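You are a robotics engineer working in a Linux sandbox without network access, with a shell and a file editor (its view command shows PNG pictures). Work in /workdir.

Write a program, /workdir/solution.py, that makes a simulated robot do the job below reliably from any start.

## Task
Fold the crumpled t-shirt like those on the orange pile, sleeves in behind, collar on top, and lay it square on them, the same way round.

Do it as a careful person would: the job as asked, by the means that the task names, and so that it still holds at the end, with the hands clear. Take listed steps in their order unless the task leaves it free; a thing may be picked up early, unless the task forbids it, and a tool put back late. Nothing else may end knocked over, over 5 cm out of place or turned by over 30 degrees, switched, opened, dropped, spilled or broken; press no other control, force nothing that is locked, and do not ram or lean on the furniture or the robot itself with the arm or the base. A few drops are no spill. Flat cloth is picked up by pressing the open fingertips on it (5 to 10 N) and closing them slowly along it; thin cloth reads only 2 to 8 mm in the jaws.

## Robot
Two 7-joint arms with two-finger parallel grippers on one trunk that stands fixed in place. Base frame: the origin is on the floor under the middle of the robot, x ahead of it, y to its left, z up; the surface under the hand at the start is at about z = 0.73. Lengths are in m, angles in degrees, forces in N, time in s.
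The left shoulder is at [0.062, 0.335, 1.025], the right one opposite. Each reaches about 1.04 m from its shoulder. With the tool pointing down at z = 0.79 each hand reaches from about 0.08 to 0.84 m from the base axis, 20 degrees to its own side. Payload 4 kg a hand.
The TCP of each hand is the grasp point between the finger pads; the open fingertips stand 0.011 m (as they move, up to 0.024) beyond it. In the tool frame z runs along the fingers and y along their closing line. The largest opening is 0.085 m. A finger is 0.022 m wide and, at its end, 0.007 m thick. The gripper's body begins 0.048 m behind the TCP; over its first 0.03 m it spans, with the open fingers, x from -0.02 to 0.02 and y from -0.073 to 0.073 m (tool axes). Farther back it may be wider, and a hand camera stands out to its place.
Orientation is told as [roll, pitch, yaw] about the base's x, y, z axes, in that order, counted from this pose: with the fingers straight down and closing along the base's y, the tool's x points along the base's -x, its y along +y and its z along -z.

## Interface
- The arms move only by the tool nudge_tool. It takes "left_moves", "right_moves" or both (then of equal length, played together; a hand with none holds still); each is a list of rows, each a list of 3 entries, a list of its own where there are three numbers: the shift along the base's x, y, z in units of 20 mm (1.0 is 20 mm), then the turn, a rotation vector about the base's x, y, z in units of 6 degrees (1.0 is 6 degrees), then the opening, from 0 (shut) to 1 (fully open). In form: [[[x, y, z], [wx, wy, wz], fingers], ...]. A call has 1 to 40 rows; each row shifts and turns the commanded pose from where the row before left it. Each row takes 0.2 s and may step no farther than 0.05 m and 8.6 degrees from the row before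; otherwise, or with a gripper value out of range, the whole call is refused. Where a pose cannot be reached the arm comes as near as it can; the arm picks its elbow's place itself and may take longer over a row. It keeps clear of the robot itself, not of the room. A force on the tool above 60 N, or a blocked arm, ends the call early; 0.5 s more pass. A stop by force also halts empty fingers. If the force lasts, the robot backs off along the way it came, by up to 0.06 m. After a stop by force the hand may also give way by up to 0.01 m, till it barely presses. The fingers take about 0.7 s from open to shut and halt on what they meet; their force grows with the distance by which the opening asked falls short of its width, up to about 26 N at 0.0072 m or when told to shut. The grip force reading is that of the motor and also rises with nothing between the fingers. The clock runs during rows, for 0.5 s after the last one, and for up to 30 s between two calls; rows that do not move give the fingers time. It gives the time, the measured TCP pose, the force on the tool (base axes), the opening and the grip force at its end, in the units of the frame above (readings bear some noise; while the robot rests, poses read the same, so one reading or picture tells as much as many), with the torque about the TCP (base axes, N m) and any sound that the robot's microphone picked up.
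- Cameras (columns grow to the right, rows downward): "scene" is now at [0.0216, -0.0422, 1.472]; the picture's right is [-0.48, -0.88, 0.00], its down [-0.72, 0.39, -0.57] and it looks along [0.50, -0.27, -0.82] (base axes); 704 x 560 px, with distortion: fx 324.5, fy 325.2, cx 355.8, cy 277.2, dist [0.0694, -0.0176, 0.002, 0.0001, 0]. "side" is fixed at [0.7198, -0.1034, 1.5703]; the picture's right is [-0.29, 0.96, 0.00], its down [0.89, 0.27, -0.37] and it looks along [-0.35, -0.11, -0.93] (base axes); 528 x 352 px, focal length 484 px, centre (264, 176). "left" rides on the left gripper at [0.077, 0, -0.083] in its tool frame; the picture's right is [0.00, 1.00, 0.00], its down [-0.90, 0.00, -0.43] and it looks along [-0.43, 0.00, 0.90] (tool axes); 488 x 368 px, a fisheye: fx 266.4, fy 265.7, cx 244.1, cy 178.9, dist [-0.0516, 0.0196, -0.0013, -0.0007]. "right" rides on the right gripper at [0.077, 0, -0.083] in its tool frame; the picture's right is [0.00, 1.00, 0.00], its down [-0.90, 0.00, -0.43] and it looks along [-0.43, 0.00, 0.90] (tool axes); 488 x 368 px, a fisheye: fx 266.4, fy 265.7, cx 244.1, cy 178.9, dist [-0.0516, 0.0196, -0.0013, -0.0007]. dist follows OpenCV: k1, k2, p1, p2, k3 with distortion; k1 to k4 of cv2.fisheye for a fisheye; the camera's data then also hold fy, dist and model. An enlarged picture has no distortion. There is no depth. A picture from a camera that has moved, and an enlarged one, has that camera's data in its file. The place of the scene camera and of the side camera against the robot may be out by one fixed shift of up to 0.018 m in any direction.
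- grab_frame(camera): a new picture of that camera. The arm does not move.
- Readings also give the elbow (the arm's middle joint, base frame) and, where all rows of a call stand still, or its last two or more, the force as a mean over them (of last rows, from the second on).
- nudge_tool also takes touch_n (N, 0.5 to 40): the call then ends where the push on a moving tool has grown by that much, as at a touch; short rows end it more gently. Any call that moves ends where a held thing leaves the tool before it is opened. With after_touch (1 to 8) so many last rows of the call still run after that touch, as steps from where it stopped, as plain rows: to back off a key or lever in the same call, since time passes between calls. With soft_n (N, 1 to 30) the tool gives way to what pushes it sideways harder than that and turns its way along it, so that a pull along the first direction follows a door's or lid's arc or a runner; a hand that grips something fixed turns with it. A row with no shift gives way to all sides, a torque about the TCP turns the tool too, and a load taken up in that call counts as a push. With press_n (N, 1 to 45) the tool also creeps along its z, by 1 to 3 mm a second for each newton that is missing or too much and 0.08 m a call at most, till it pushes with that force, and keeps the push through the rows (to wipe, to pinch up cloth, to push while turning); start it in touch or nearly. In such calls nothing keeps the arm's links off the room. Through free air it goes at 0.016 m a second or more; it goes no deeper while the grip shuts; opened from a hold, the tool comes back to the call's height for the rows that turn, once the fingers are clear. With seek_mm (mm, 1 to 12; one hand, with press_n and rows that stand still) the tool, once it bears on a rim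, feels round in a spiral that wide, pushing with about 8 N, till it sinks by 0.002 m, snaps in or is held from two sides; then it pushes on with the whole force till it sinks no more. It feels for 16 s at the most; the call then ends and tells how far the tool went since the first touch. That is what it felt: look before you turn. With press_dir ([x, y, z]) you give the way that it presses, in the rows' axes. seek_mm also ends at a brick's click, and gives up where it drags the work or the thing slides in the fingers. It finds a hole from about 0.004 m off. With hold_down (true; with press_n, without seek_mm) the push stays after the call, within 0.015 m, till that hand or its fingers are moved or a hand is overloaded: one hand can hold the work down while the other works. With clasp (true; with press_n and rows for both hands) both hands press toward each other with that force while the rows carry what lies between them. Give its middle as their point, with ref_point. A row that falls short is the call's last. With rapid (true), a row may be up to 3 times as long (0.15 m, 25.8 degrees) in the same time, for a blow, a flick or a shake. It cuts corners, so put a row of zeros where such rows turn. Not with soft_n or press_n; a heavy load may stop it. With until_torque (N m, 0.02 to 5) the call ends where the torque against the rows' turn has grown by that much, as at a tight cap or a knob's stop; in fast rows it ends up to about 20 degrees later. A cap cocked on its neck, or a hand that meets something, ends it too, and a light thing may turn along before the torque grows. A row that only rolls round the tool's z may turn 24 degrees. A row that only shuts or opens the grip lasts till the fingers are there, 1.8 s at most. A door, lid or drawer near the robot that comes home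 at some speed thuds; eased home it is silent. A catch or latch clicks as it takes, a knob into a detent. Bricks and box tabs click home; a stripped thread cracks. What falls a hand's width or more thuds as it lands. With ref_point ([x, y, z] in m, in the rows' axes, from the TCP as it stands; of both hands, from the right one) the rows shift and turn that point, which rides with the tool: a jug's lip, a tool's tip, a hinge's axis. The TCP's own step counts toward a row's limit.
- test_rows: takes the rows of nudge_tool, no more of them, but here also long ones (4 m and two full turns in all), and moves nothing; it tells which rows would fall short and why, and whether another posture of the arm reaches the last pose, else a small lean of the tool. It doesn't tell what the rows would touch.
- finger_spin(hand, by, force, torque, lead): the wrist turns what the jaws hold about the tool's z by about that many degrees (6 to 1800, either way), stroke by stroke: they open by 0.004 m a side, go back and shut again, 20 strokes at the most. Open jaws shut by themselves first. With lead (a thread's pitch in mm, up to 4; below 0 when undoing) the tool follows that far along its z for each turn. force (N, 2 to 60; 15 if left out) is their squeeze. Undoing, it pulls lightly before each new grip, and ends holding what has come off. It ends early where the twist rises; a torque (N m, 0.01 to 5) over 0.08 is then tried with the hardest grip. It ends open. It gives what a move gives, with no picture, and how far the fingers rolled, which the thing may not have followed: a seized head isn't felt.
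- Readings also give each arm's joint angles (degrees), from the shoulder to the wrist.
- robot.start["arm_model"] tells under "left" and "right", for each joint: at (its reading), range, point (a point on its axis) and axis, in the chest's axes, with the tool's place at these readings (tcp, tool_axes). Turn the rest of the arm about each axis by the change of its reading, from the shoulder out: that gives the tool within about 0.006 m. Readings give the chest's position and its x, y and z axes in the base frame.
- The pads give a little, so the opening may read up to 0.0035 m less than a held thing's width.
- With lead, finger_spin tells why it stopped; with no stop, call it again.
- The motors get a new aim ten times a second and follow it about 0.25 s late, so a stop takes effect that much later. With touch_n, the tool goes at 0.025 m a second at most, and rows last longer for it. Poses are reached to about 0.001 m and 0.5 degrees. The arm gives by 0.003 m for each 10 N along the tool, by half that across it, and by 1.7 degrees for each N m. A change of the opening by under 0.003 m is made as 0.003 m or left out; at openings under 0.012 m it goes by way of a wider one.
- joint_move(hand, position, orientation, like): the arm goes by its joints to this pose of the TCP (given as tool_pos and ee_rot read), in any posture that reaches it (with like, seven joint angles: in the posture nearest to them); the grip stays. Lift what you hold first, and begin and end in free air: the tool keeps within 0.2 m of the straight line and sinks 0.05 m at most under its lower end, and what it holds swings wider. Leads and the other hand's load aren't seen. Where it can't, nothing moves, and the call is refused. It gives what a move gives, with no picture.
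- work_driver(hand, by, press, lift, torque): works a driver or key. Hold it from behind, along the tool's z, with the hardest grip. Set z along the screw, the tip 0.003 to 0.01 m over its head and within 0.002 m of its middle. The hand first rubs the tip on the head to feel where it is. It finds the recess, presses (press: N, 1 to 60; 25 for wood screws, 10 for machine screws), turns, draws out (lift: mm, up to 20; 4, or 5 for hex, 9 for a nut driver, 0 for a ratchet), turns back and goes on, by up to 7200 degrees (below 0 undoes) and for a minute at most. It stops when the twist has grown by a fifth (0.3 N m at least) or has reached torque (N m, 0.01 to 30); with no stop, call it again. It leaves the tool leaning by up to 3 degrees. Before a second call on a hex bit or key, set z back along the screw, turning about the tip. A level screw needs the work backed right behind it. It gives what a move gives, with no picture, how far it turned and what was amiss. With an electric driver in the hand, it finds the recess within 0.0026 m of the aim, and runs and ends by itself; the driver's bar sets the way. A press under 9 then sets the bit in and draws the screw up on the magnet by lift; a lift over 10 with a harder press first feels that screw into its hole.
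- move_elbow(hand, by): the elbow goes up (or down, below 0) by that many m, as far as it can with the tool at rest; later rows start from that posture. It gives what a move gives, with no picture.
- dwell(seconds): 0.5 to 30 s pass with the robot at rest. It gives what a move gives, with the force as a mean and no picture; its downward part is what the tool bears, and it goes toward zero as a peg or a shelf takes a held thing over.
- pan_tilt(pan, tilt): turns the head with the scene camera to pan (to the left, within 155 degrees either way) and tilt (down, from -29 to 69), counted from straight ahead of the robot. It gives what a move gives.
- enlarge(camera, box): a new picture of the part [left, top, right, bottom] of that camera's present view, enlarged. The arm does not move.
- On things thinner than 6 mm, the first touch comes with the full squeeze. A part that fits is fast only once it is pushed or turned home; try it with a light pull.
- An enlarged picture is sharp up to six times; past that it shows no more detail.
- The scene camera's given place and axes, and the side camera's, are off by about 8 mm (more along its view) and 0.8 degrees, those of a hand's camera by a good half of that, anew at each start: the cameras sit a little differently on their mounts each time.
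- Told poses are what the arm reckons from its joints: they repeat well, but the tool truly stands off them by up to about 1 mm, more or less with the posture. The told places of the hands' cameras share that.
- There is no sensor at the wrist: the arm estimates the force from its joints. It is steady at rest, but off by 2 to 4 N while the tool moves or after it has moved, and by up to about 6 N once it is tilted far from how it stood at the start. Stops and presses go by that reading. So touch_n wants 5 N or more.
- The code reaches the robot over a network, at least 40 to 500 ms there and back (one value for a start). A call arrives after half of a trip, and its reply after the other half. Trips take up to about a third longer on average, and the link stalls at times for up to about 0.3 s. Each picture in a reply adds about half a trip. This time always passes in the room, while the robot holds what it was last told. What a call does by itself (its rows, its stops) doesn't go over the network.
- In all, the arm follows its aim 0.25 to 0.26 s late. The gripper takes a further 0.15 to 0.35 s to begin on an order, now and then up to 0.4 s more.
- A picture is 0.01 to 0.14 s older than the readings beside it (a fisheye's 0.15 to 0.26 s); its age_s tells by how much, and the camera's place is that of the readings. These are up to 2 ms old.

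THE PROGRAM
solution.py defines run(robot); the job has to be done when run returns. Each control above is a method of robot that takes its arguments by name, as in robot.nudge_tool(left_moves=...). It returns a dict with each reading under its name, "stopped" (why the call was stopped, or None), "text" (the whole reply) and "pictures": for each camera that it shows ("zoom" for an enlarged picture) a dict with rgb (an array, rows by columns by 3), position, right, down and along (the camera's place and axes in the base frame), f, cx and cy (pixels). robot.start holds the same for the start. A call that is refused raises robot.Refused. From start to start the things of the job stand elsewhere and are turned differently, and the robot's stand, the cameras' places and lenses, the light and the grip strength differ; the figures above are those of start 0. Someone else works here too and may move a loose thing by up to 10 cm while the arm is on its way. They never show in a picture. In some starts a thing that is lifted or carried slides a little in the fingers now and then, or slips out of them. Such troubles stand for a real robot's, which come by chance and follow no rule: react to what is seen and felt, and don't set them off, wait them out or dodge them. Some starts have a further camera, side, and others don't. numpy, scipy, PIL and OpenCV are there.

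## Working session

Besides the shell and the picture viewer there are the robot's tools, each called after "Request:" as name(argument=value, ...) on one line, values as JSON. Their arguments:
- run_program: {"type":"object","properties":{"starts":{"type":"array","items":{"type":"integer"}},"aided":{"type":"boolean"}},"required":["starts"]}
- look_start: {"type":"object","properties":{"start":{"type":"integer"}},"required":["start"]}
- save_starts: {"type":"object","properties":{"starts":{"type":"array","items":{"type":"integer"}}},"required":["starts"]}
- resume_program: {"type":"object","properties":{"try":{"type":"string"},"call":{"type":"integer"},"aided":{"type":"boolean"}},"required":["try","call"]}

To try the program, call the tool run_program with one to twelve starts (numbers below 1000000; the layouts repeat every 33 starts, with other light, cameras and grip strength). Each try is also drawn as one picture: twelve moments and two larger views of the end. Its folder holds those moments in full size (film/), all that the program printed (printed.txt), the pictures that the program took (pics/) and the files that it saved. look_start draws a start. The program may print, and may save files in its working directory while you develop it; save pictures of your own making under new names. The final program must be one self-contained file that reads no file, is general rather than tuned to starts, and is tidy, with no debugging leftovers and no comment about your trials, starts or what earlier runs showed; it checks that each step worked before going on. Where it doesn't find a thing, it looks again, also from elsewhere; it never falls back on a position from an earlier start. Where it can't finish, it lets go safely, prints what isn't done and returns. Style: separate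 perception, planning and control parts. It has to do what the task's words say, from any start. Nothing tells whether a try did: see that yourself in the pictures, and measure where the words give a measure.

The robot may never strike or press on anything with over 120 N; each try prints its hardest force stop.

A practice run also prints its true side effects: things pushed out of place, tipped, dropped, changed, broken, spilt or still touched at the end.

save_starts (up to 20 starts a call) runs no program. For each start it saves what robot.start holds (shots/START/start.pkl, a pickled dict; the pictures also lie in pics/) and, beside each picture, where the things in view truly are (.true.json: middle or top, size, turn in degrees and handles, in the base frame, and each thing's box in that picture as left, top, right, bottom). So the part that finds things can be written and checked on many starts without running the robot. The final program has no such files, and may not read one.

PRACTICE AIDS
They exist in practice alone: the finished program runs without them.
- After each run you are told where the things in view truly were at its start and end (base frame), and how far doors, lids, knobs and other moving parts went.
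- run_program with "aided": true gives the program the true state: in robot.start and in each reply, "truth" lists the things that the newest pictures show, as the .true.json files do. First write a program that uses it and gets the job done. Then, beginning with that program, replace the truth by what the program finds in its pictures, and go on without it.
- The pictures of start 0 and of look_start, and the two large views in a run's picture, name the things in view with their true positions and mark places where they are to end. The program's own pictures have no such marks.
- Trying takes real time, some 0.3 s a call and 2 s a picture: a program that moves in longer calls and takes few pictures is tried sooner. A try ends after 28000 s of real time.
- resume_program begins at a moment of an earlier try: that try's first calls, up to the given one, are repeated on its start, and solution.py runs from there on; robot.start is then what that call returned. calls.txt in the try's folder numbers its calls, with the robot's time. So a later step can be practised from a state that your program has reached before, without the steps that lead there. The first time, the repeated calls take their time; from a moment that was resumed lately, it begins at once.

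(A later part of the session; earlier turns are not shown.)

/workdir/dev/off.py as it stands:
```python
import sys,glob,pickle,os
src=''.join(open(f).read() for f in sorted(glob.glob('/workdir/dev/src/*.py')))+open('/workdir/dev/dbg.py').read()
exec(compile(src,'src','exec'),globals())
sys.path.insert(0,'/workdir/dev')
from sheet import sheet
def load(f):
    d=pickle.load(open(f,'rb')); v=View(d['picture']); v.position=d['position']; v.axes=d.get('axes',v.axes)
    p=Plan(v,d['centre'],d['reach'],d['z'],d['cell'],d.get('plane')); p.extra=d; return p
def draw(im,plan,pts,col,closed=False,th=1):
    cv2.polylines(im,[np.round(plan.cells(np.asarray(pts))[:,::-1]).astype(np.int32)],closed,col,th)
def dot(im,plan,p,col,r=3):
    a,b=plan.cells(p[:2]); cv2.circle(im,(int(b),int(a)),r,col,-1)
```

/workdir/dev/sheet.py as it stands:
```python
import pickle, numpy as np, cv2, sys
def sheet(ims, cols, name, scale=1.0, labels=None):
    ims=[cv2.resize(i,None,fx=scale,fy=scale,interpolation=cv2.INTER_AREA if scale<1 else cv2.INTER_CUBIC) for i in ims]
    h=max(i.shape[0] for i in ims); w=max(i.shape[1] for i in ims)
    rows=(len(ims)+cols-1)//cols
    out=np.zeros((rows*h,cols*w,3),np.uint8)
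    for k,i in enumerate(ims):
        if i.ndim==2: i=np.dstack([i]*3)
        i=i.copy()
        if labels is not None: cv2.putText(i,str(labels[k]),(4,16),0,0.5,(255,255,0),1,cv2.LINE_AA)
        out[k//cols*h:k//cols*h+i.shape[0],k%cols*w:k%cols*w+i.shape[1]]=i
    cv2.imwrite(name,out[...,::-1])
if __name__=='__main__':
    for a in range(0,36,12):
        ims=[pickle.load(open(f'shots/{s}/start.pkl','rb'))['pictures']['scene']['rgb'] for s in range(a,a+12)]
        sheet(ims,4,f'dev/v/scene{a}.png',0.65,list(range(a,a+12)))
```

```bash
cd /workdir; for s in 100 102 103 104 106 107 108 109; do echo == $s; cat runs/034_start$s/printed.txt | cut -c1-170; done; ls runs/034_start100 | head -80; cat dev/seq.py dev/dec.py
```

```text
== 100
diagonal o4 t=51 
shoulders o8 t=117 [0.14, -0.14]
   short 140.5 {'left': 0.025, 'right': 0.037}
hem o9 t=148 
side o10 t=164 
shoulders o11 t=192 [0.14, -0.17]
   STOP 210.6 stopped in row 12 (right hand): the held thing left the tool; the commanded pose is now the measured
Trying again, as the right hand holds no cloth.
diagonal o13 t=236 
diagonal o17 t=293 
   short 297.5 {'right': 0.016}
   short 298.7 {'right': 0.059}
   swing right True 304.3 
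   short 307.5 {'right': 0.021}
Trying again, as the right hand cannot get to [0.38 0.22 0.83].
diagonal o20 t=323 
   short 328.6 {'right': 0.017}
   short 329.6 {'right': 0.061}
   swing right False 329.6 
Trying again, as the right hand cannot get to [0.38 0.22 0.83].
diagonal o23 t=348 
   short 354.1 {'right': 0.07}
Trying again, as a hand did not get to the cloth.
diagonal o26 t=371 
   short 374.6 {'right': 0.019}
   short 375.6 {'right': 0.061}
   swing right True 380.5 
   STOP 383.8 stopped in row 1 (right hand): the arm was blocked (upper arm on something outside); the commanded p
Trying again, as the right hand cannot get to [0.38 0.22 0.83].
diagonal o29 t=398 
   short 405.0 {'right': 0.063}
Trying again, as a hand did not get to the cloth.
   STOP 406.7 stopped in row 1 (right hand): the arm was blocked (hand on the other arm); the commanded pose is no
   short 407.9 {'right': 0.024}
   STOP 411.7 stopped in row 11 (right hand): the arm was blocked (upper arm on something outside); the commanded 
   swing right True 416.0 
diagonal o32 t=426 
   short 432.7 {'right': 0.04}
   short 436.4 {'right': 0.585}
Trying again, as the right hand holds no cloth.
   STOP 443.0 stopped in row 9 (right hand): the arm was blocked (forearm on something outside); the commanded pos
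   swing left True 446.6 
   swing right True 453.9 
diagonal o35 t=464 
   short 468.7 {'right': 0.021}
   swing right True 474.4 
   short 477.4 {'right': 0.02}
Trying again, as the right hand cannot get to [0.38 0.22 0.83].
diagonal o38 t=493 
   short 502.2 {'right': 0.066}
Trying again, as the right hand holds no cloth.
   STOP 512.8 stopped in row 11 (right hand): the arm was blocked (upper arm on something outside); the commanded 
   swing left True 515.1 
   swing right True 521.0 
GAVE UP the shirt would not fold neatly
== 102
diagonal o4 t=45 
shoulders o8 t=90 [0.14, -0.14]
   short 110.2 {'left': 0.002, 'right': 0.017}
hem o9 t=118 
side o10 t=133 
side o11 t=156 
hem o12 t=182 ang 2 size [0.352 0.156] b 0.008
over o13 t=210 ang 3 size [0.179 0.158] b 0.006
stack o14 t=236 ang -175 size [0.191 0.173] b 0.007
   STOP 257.0 stopped in row 33 (right hand): the arm was blocked (upper arm on something outside); the commanded 
Trying again, as a carry was cut short (stopped in row 33 (right hand): the arm was blocked (upper arm on something outside); the commanded pose is now the measured one).
diagonal o17 t=276 
Trying again, as the right hand holds no cloth.
diagonal o19 t=301 
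diagonal o23 t=350 
shoulders o27 t=399 [0.17, -0.14]
hem o28 t=431 
side o29 t=445 
   short 467.6 {'left': 0.04, 'right': 0.035}
   short 468.4 {'left': 0.078, 'right': 0.04}
   short 469.7 {'left': 0.336}
   short 470.5 {'left': 0.09}
   swing left True 477.0 
GAVE UP the shirt would not fold neatly
== 103
diagonal o4 t=48 
shoulders o8 t=101 [0.14, -0.14]
   short 126.2 {'left': 0.036, 'right': 0.026}
hem o9 t=133 
side o10 t=147 
side o11 t=174 
hem o12 t=201 ang 2 size [0.358 0.153] b 0.010
over o13 t=227 ang -1 size [0.186 0.159] b 0.003
stack o14 t=254 ang 184 size [0.178 0.163] b 0.003
   pile at [ 0.612 -0.437] ang -1.5 size [0.167 0.158] bulge 0.003
   end at [ 0.608 -0.444] ang -2.0 size [0.183 0.165] bulge 0.005
== 104
diagonal o4 t=44 
shoulders o8 t=90 [0.14, -0.14]
hem o9 t=122 
side o10 t=135 
side o11 t=157 
diagonal o12 t=178 
shoulders o16 t=231 [0.1, -0.14]
   short 252.7 {'left': 0.025, 'right': 0.002}
diagonal o17 t=260 
shoulders o21 t=309 [0.14, -0.14]
hem o22 t=339 
side o23 t=353 
side o24 t=374 
hem o25 t=401 ang 2 size [0.348 0.135] b 0.009
over o26 t=425 ang -2 size [0.17  0.139] b 0.001
GAVE UP the shirt would not fold neatly
== 106
diagonal o4 t=45 
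Trying again, as the left hand holds no cloth.
diagonal o9 t=108 
shoulders o13 t=163 [0.14, -0.14]
   STOP 179.0 stopped in row 14 (right hand): the arm was blocked; the commanded pose is now the measured one
Trying again, as a carry was cut short (stopped in row 14 (right hand): the arm was blocked; the commanded pose is now the measured one).
diagonal o15 t=202 
shoulders o19 t=259 [0.14, -0.14]
   STOP 264.5 stopped in row 15 (right hand): the arm was blocked (upper arm on something outside); the commanded 
   swing left True 270.4 
   STOP 275.4 stopped in row 2 (right hand): the arm was blocked; the commanded pose is now the measured one
   swing right True 278.8 
   short 297.2 {'left': 0.001, 'right': 0.025}
shoulders o20 t=305 [0.14, -0.14]
   short 331.6 {'left': 0.025, 'right': 0.034}
hem o21 t=338 
diagonal o22 t=353 
shoulders o26 t=413 [0.14, -0.14]
   short 438.4 {'left': 0.024, 'right': 0.038}
hem o27 t=446 
shoulders o28 t=459 [0.14, -0.14]
   short 479.3 {'left': 0.025, 'right': 0.034}
hem o29 t=486 
diagonal o30 t=501 
shoulders o34 t=558 [0.14, -0.14]
   short 583.4 {'left': 0.001, 'right': 0.026}
GAVE UP the shirt would not fold neatly
== 107
diagonal o4 t=45 
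shoulders o8 t=96 [0.14, -0.14]
   short 119.1 {'left': 0.024, 'right': 0.001}
diagonal o9 t=126 
diagonal o13 t=183 
diagonal o17 t=235 
shoulders o21 t=288 [0.14, -0.14]
   short 307.3 {'left': 0.026, 'right': 0.001}
diagonal o22 t=315 
Trying again, as the left hand holds no cloth.
diagonal o28 t=368 
diagonal o32 t=421 
diagonal o36 t=470 
diagonal o40 t=518 
diagonal o44 t=571 
diagonal o48 t=613 
diagonal o52 t=659 
GAVE UP the shirt would not fold neatly
== 108
diagonal o4 t=48 
shoulders o8 t=95 [0.14, -0.14]
hem o9 t=129 
side o10 t=144 
side o11 t=171 
hem o12 t=194 ang 1 size [0.347 0.139] b 0.007
over o13 t=228 ang -0 size [0.167 0.144] b 0.002
stack o14 t=254 ang 177 size [0.17  0.145] b 0.002
   pile at [ 0.563 -0.436] ang -1.3 size [0.165 0.157] bulge 0.003
   end at [ 0.563 -0.439] ang -1.4 size [0.176 0.151] bulge 0.003
== 109
   STOP 30.7 stopped in row 9 (right hand): the arm was blocked (upper arm on something outside); the commanded p
   swing right True 34.7 
diagonal o4 t=52 
shoulders o8 t=101 [0.14, -0.14]
   short 125.3 {'left': 0.025, 'right': 0.034}
hem o9 t=132 
side o10 t=144 
side o11 t=165 
hem o12 t=189 ang 2 size [0.362 0.151] b 0.005
over o13 t=217 ang 2 size [0.176 0.154] b 0.004
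stack o14 t=243 ang 180 size [0.183 0.161] b 0.005
   pile at [ 0.661 -0.341] ang -1.5 size [0.17  0.161] bulge 0.003
   end at [ 0.664 -0.357] ang -11.3 size [0.181 0.178] bulge 0.010
calls.txt
film
film.png
log.txt
o_01scene.pkl
o_01scene.png
o_02sq.pkl
o_02sq.png
o_03scene.pkl
o_03scene.png
o_04sq.pkl
o_04sq.png
o_05hang.pkl
o_05hang.png
o_06hang.pkl
o_06hang.png
o_07hang.pkl
o_07hang.png
o_08sq.pkl
o_08sq.png
o_09sq.pkl
o_09sq.png
o_10sq.pkl
o_10sq.png
o_11sq.pkl
o_11sq.png
o_12scene.pkl
o_12scene.png
o_13sq.pkl
o_13sq.png
o_14hang.pkl
o_14hang.png
o_15hang.pkl
o_15hang.png
o_16hang.pkl
o_16hang.png
o_17sq.pkl
o_17sq.png
o_18scene.pkl
o_18scene.png
o_19sq.pkl
o_19sq.png
o_20sq.pkl
o_20sq.png
o_21scene.pkl
o_21scene.png
o_22sq.pkl
o_22sq.png
o_23sq.pkl
o_23sq.png
o_24scene.pkl
o_24scene.png
o_25sq.pkl
o_25sq.png
o_26sq.pkl
o_26sq.png
o_27scene.pkl
o_27scene.png
o_28sq.pkl
o_28sq.png
o_29sq.pkl
o_29sq.png
o_30scene.pkl
o_30scene.png
o_31sq.pkl
o_31sq.png
o_32sq.pkl
o_32sq.png
o_33scene.pkl
o_33scene.png
o_34sq.pkl
o_34sq.png
o_35sq.pkl
o_35sq.png
o_36scene.pkl
o_36scene.png
o_37sq.pkl
o_37sq.png
o_38sq.pkl
o_38sq.png
# seq.py run size cols start:first-last ... : the 'sq' looks of some starts (from o_04 on)
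import sys,glob,cv2
sys.path.insert(0,'/workdir/dev')
from sheet import sheet
size,cols=int(sys.argv[2]),int(sys.argv[3]); fs=[]
for it in sys.argv[4:]:
    s,_,r=it.partition(':'); a,_,b=(r or '5-999').partition('-'); b=b or a
    fs+=[(s,f) for f in sorted(glob.glob(f'/workdir/runs/{sys.argv[1]}_start{s}/o_*sq.png'),key=lambda f:int(f.split('/o_')[1][:-6])) if int(a)<=int(f.split('/o_')[1][:-6])<=int(b)]
ims=[cv2.resize(cv2.imread(f)[...,::-1],(size,size),interpolation=cv2.INTER_AREA) for _,f in fs]
for im,(s,f) in zip(ims,fs): cv2.putText(im,s+':'+f.split('/o_')[1][:-6],(40,size-8),0,0.6,(255,255,255),2)
sheet(ims,cols,'/workdir/dev/v/a.png',1)
# dec.py run size cols start:a-b ... : what spread() would decide on saved looks
exec(open('/workdir/dev/off.py').read())
size,cols=int(sys.argv[2]),int(sys.argv[3]); ims=[]
for it in sys.argv[4:]:
    s,_,r=it.partition(':')
    for f in sorted(glob.glob(f'/workdir/runs/{sys.argv[1]}_start{s}/o_*sq.pkl')):
        n=int(f.split('/o_')[1][:-6])
        if (r and str(n) not in r.split(',')) or n<5: continue
        p=load(f); g=max(garments(p),key=lambda g:g.area); L=fit_pattern(g); im=p.rgb.copy()
        draw(im,p,L.frame.world(mirrored(PATTERN)),(0,255,0),True)
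        h=upper_holds(L) if sun_on(g) is None and abs(wrap(L.frame.angle))<70 else None
        if h:
            for k in h.values(): dot(im,p,k[0],(0,0,255) if abs(k[1][1])<0.15 else (0,255,255),8)
        dot(im,p,hanging_spot(L,np.array([0.4,-0.3])).xy,(255,0,0),6)
        im=cv2.resize(im,(size,size),interpolation=cv2.INTER_AREA)
        cv2.putText(im,f"{s}:{n} a{L.frame.angle:.0f} hem{int(L.shows_hem(1))}{int(L.shows_hem(-1))} flat{int(L.is_flat(1))}{int(L.is_flat(-1))} f{int(L.is_folded(-1,0.078))}",(4,16),0,0.5,(255,255,0),1); ims.append(im)
sheet(ims,cols,'/workdir/dev/v/a.png',1)
```

```bash
cd /workdir; python3 dev/seq.py 034 300 6 100:5-13 102:5-14 103 109 108; cp dev/v/a.png dev/v/b.png; python3 dev/seq.py 034 300 6 104 106
```

```text
(no output)
```

View /workdir/dev/v/b.png

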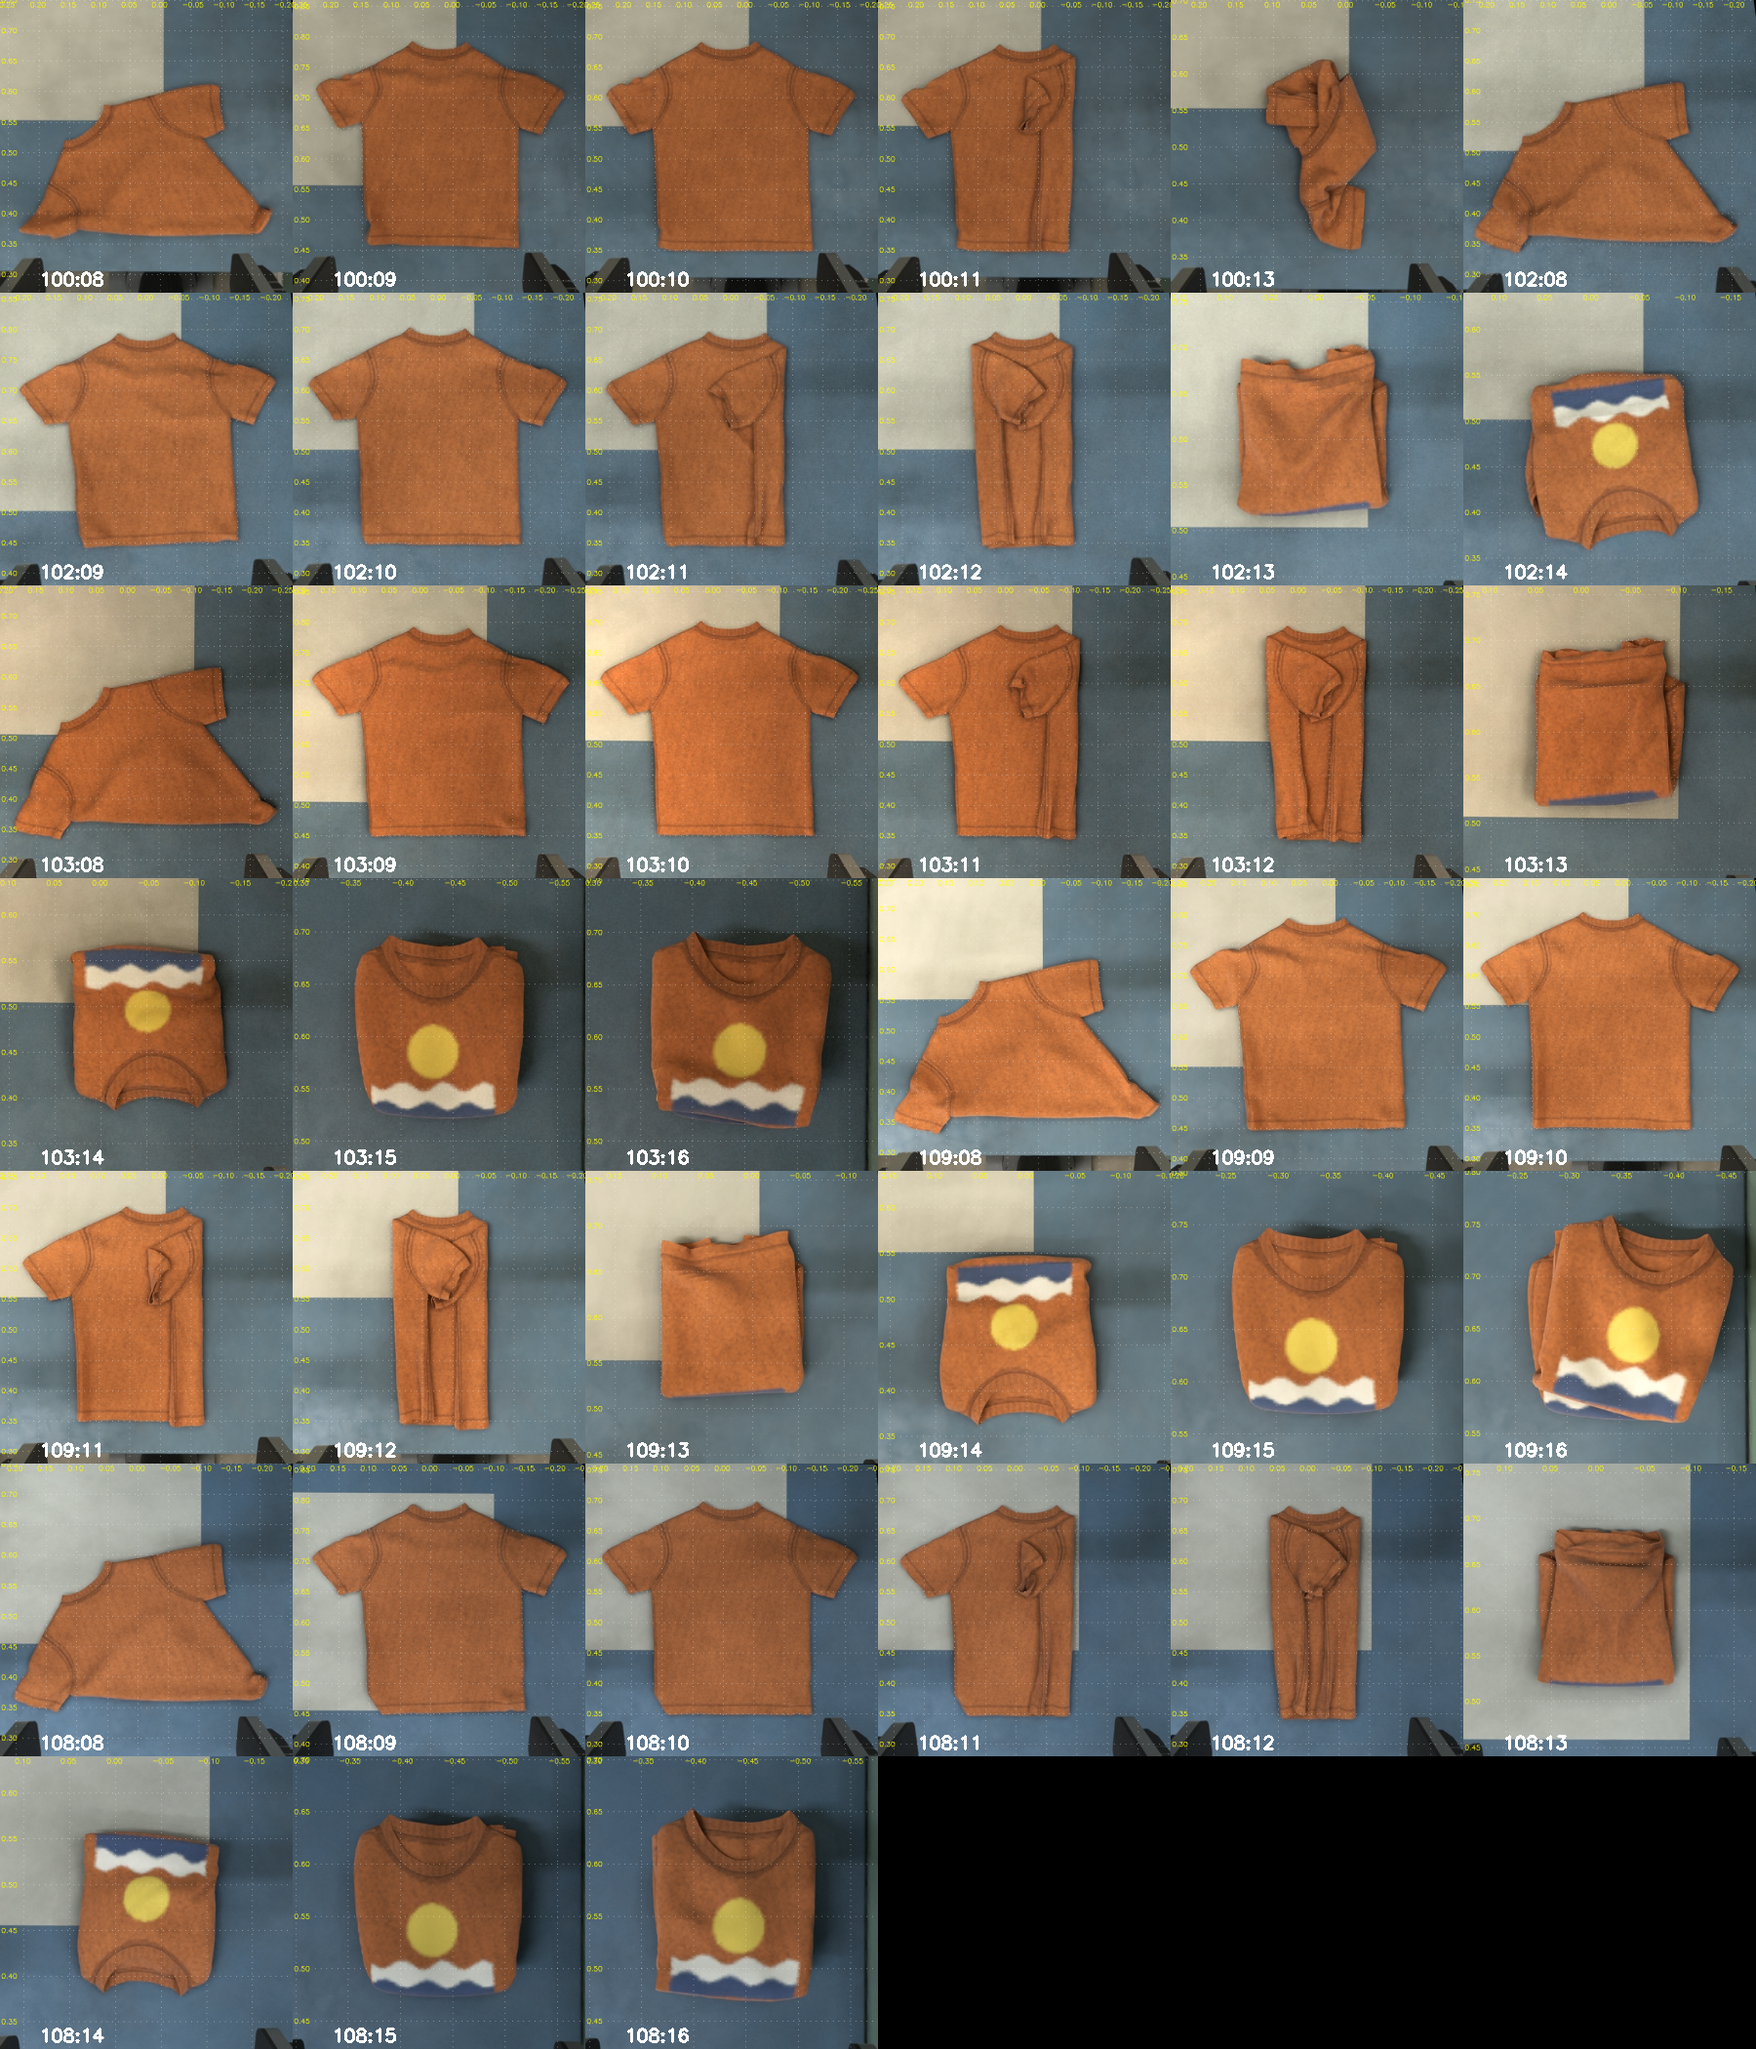

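View /workdir/dev/v/a.png

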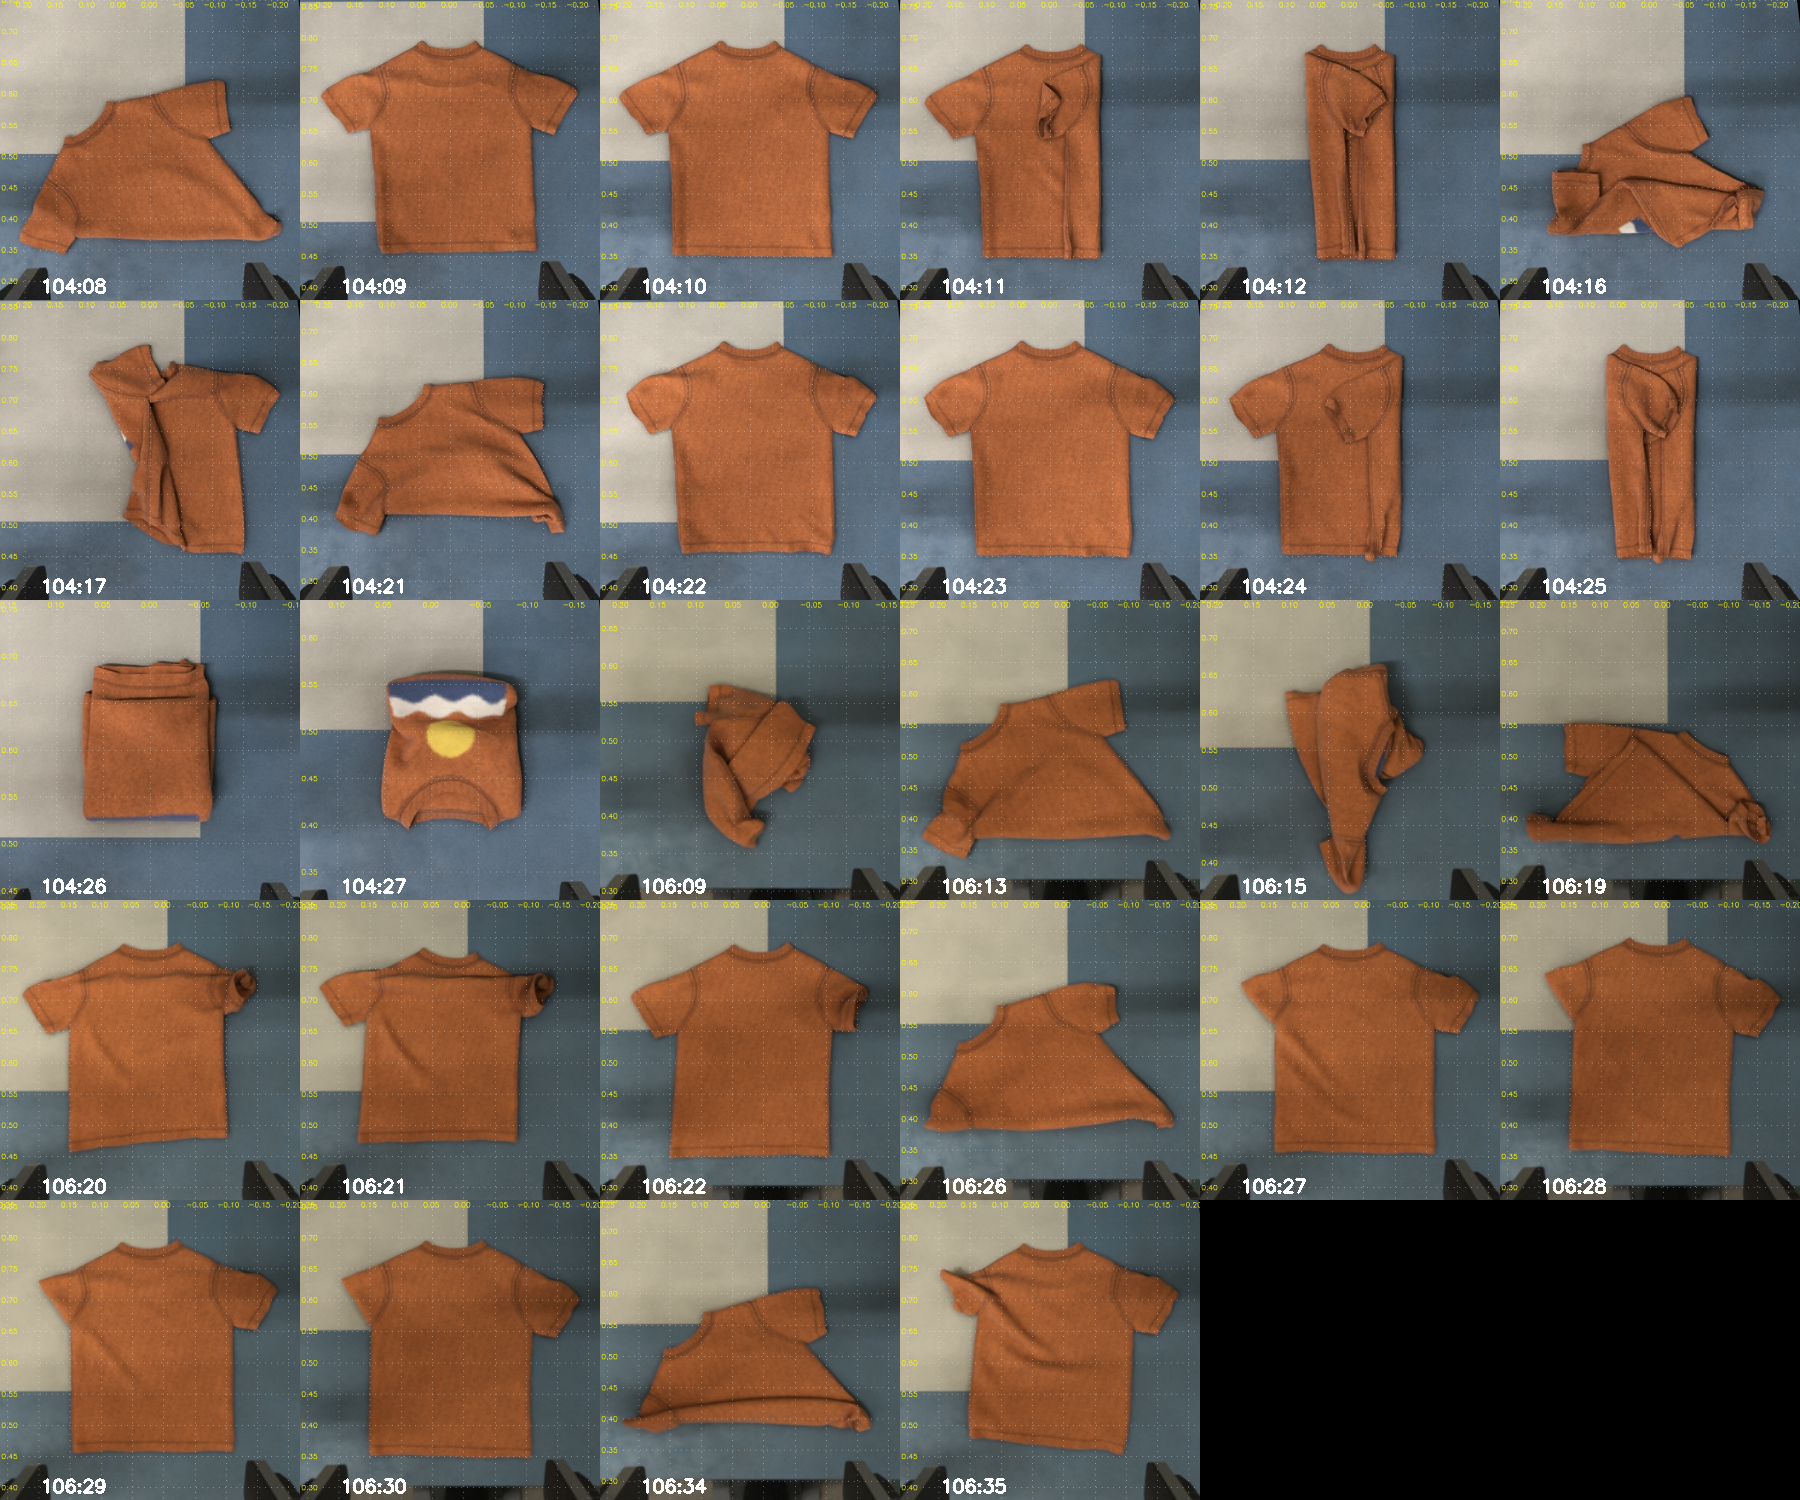

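```bash
cd /workdir; python3 dev/seq.py 034 300 6 107 102:15-40; cat runs/034_start109/log.txt | head -14 | sed 's/L \[.* R \[/R [/' | cut -c1-220; echo; grep -n "" runs/034_start102/log.txt | sed 's/L \[.* R \[/R [/' | awk -F: '$1>55 && $1<75' | cut -c1-200
```

```text
1.6 {} {'left': 0.001} R [0.41, -0.21, 1.08] yaw 360 q [-6, 10, -30, 90, 5, 82, 156] el [0.13, -0.34, 1.44] gap 0.0852 F [-0.2, 0.8, -0.7] 
12.4 {} {'right': 0.001} R [0.44, -0.2, 0.99] yaw 360 q [-3, 18, -29, 97, 10, 67, 152] el [0.19, -0.34, 1.43] gap 0.0852 F [-0.8, 1.1, -0.3] 
23.2 {} {'left': 0.0, 'right': 0.0} R [0.28, -0.35, 0.94] yaw 180 q [2, -4, 7, 132, 0, 52, 5] el [0.03, -0.34, 1.44] gap 0.0852 F [-1.0, 1.2, -0.6] 
27.2 {} {'right': 0.001} R [0.52, -0.25, 1.0] yaw 190 q [26, 20, -6, 100, 38, 62, -40] el [0.19, -0.27, 1.42] gap 0.0852 F [-1.3, 1.3, -0.7] 
30.7 {} {'right': 0.016} R [0.56, -0.32, 1.01] yaw 254 q [-9, 21, -21, 91, 18, 59, 56] el [0.2, -0.36, 1.42] gap 0.0852 F [-1.4, 1.4, 0.2] stopped in row 9 (right hand): the arm was blocked (upper arm on something outsid
37.1 {} {'right': 0.001} R [0.56, -0.34, 1.01] yaw 255 q [-4, 20, -10, 90, 12, 59, 64] el [0.2, -0.35, 1.42] gap 0.0852 F [-0.6, 1.9, -1.2] 
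41.1 {} {'right': 0.001} R [0.55, -0.28, 0.99] yaw 125 q [29, 21, 18, 95, 11, 54, -73] el [0.2, -0.26, 1.42] gap 0.0852 F [-2.5, 2.1, -1.0] 
43.4 {} {'right': 0.001} R [0.53, -0.34, 0.99] yaw 180 q [0, 14, 3, 103, -3, 45, 5] el [0.17, -0.34, 1.43] gap 0.0852 F [-0.4, 1.7, -0.2] 
44.5 {} {'right': 0.001} R [0.55, -0.33, 0.99] yaw 180 q [2, 17, 3, 101, -1, 46, 2] el [0.18, -0.33, 1.43] gap 0.0852 F [0.2, 1.5, -0.7] 
47.5 {} {'left': 0.0, 'right': 0.001} R [0.28, -0.35, 0.94] yaw 180 q [-2, -4, 4, 132, 0, 52, 5] el [0.03, -0.33, 1.44] gap 0.0852 F [-0.5, 0.2, -0.9] 
51.8 {} {'right': 0.002} R [0.53, -0.12, 0.96] yaw 180 q [23, 23, -6, 98, 11, 44, -35] el [0.21, -0.27, 1.41] gap 0.0852 F [-1.2, 2.4, -1.4] 
54.4 {} {'right': 0.002} R [0.67, -0.17, 0.83] yaw 174 q [13, 56, -6, 58, 5, 67, -23] el [0.4, -0.26, 1.26] gap 0.0356 F [-1.2, -0.1, 0.1] 
56.5 {} {'right': 0.002} R [0.67, -0.16, 0.76] yaw 174 q [13, 60, -5, 61, 5, 58, -24] el [0.42, -0.25, 1.23] gap 0.0356 F [1.5, 1.1, -1.9] 
64.2 {'press_n': 6} {'right': 0.005} R [0.68, -0.16, 0.76] yaw 175 q [13, 61, -5, 60, 5, 58, -23] el [0.42, -0.25, 1.23] gap 0.0068 F [1.2, 2.6, 5.7] 

56:181.8 {} {'right': 0.001} R [0.44, -0.02, 1.06] yaw 180 q [19, 19, -36, 87, 23, 67, -60] el [0.19, -0.29, 1.42] gap 0.0851 F [-0.3, -0.1, -1.4] 
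57:186.4 {} {'left': 0.001, 'right': 0.002} R [0.36, -0.06, 0.83] yaw 93 q [14, 30, -23, 121, -5, 23, -116] el [0.26, -0.28, 1.39] gap 0.0359 F [-0.4, -0.8, -1.8] 
58:187.8 {} {'left': 0.001, 'right': 0.001} R [0.36, -0.07, 0.76] yaw 92 q [17, 40, -20, 124, -4, 10, -115] el [0.32, -0.26, 1.35] gap 0.0359 F [0.0, -0.9, 1.3] 
59:195.4 {'press_n': 6} {'left': 0.003, 'right': 0.002} R [0.36, -0.07, 0.76] yaw 92 q [17, 40, -19, 124, -4, 10, -115] el [0.32, -0.26, 1.35] gap 0.0036 F [0.6, -1.2, 5.8] 
60:199.8 {} {'left': 0.005, 'right': 0.004} R [0.67, -0.05, 0.78] yaw 92 q [12, 62, -16, 56, 0, 58, -106] el [0.43, -0.26, 1.22] gap 0.0036 F [0.2, -1.1, -0.7] 
61:202.5 {} {'left': 0.001, 'right': 0.0} R [0.69, -0.05, 0.85] yaw 92 q [12, 61, -15, 46, -1, 70, -107] el [0.42, -0.26, 1.23] gap 0.0424 F [-0.2, -1.5, -2.0] 
62:204.1 {} {'left': 0.001, 'right': 0.002} R [0.69, -0.05, 0.88] yaw 92 q [12, 59, -15, 43, -2, 74, -107] el [0.41, -0.26, 1.24] gap 0.0424 F [0.0, -1.1, -1.1] 
63:207.5 {} {'left': 0.001} R [0.69, -0.05, 0.88] yaw 92 q [12, 59, -15, 43, -2, 74, -107] el [0.41, -0.26, 1.24] gap 0.0424 F [-0.5, -1.2, -1.1] 
64:210.4 {} {'right': 0.001} R [0.52, -0.01, 0.98] yaw 180 q [22, 30, -27, 86, 27, 56, -57] el [0.25, -0.26, 1.39] gap 0.0851 F [-0.1, -0.1, -0.8] 
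65:214.3 {} {'left': 0.001, 'right': 0.001} R [0.54, -0.06, 0.83] yaw 93 q [11, 44, -17, 89, -4, 43, -107] el [0.34, -0.28, 1.33] gap 0.0388 F [-0.7, -0.8, -1.8] 
66:215.7 {} {'left': 0.004, 'right': 0.002} R [0.54, -0.06, 0.76] yaw 93 q [11, 51, -16, 91, -4, 35, -105] el [0.38, -0.27, 1.29] gap 0.0391 F [-0.5, -2.4, 5.0] 
67:219.3 {'press_n': 6} {'left': 0.002, 'right': 0.002} R [0.54, -0.06, 0.76] yaw 93 q [12, 50, -16, 91, -4, 35, -105] el [0.38, -0.27, 1.3] gap 0.0065 F [0.3, -0.2, 6.1] 
68:225.4 {} {'left': 0.005, 'right': 0.004} R [0.53, -0.09, 0.77] yaw 90 q [10, 47, -15, 95, -5, 34, -106] el [0.36, -0.28, 1.31] gap 0.0061 F [-0.5, -0.1, -0.5] 
69:228.3 {} {'left': 0.001, 'right': 0.001} R [0.54, -0.09, 0.84] yaw 90 q [10, 41, -15, 91, -6, 44, -106] el [0.33, -0.29, 1.34] gap 0.0517 F [-0.7, -1.6, -1.8] 
70:229.3 {} {'left': 0.001, 'right': 0.0} R [0.54, -0.08, 0.88] yaw 90 q [10, 38, -15, 88, -7, 50, -107] el [0.31, -0.29, 1.36] gap 0.0517 F [-0.8, 0.0, -1.5] 
71:232.6 {} {'left': 0.002} R [0.54, -0.08, 0.88] yaw 90 q [10, 38, -15, 88, -7, 50, -107] el [0.31, -0.29, 1.36] gap 0.0517 F [-0.5, -0.2, -1.1] 
72:235.5 {} {'right': 0.001} R [0.4, -0.04, 0.98] yaw 180 q [24, 17, -29, 105, 24, 50, -66] el [0.17, -0.29, 1.43] gap 0.0851 F [0.5, -0.5, -2.0] 
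73:239.1 {} {'right': 0.001} R [0.53, -0.38, 0.99] yaw 180 q [-26, 16, -22, 103, 7, 45, 1] el [0.16, -0.38, 1.43] gap 0.0851 F [-1.1, 0.0, -1.4] 
74:244.9 {} {'right': 0.002} R [0.53, 0.05, 0.83] yaw 320 q [18, 59, -47, 68, 42, 70, 75] el [0.4, -0.22, 1.24] gap 0.0384 F [-0.9, -0.5, -0.6] 
```

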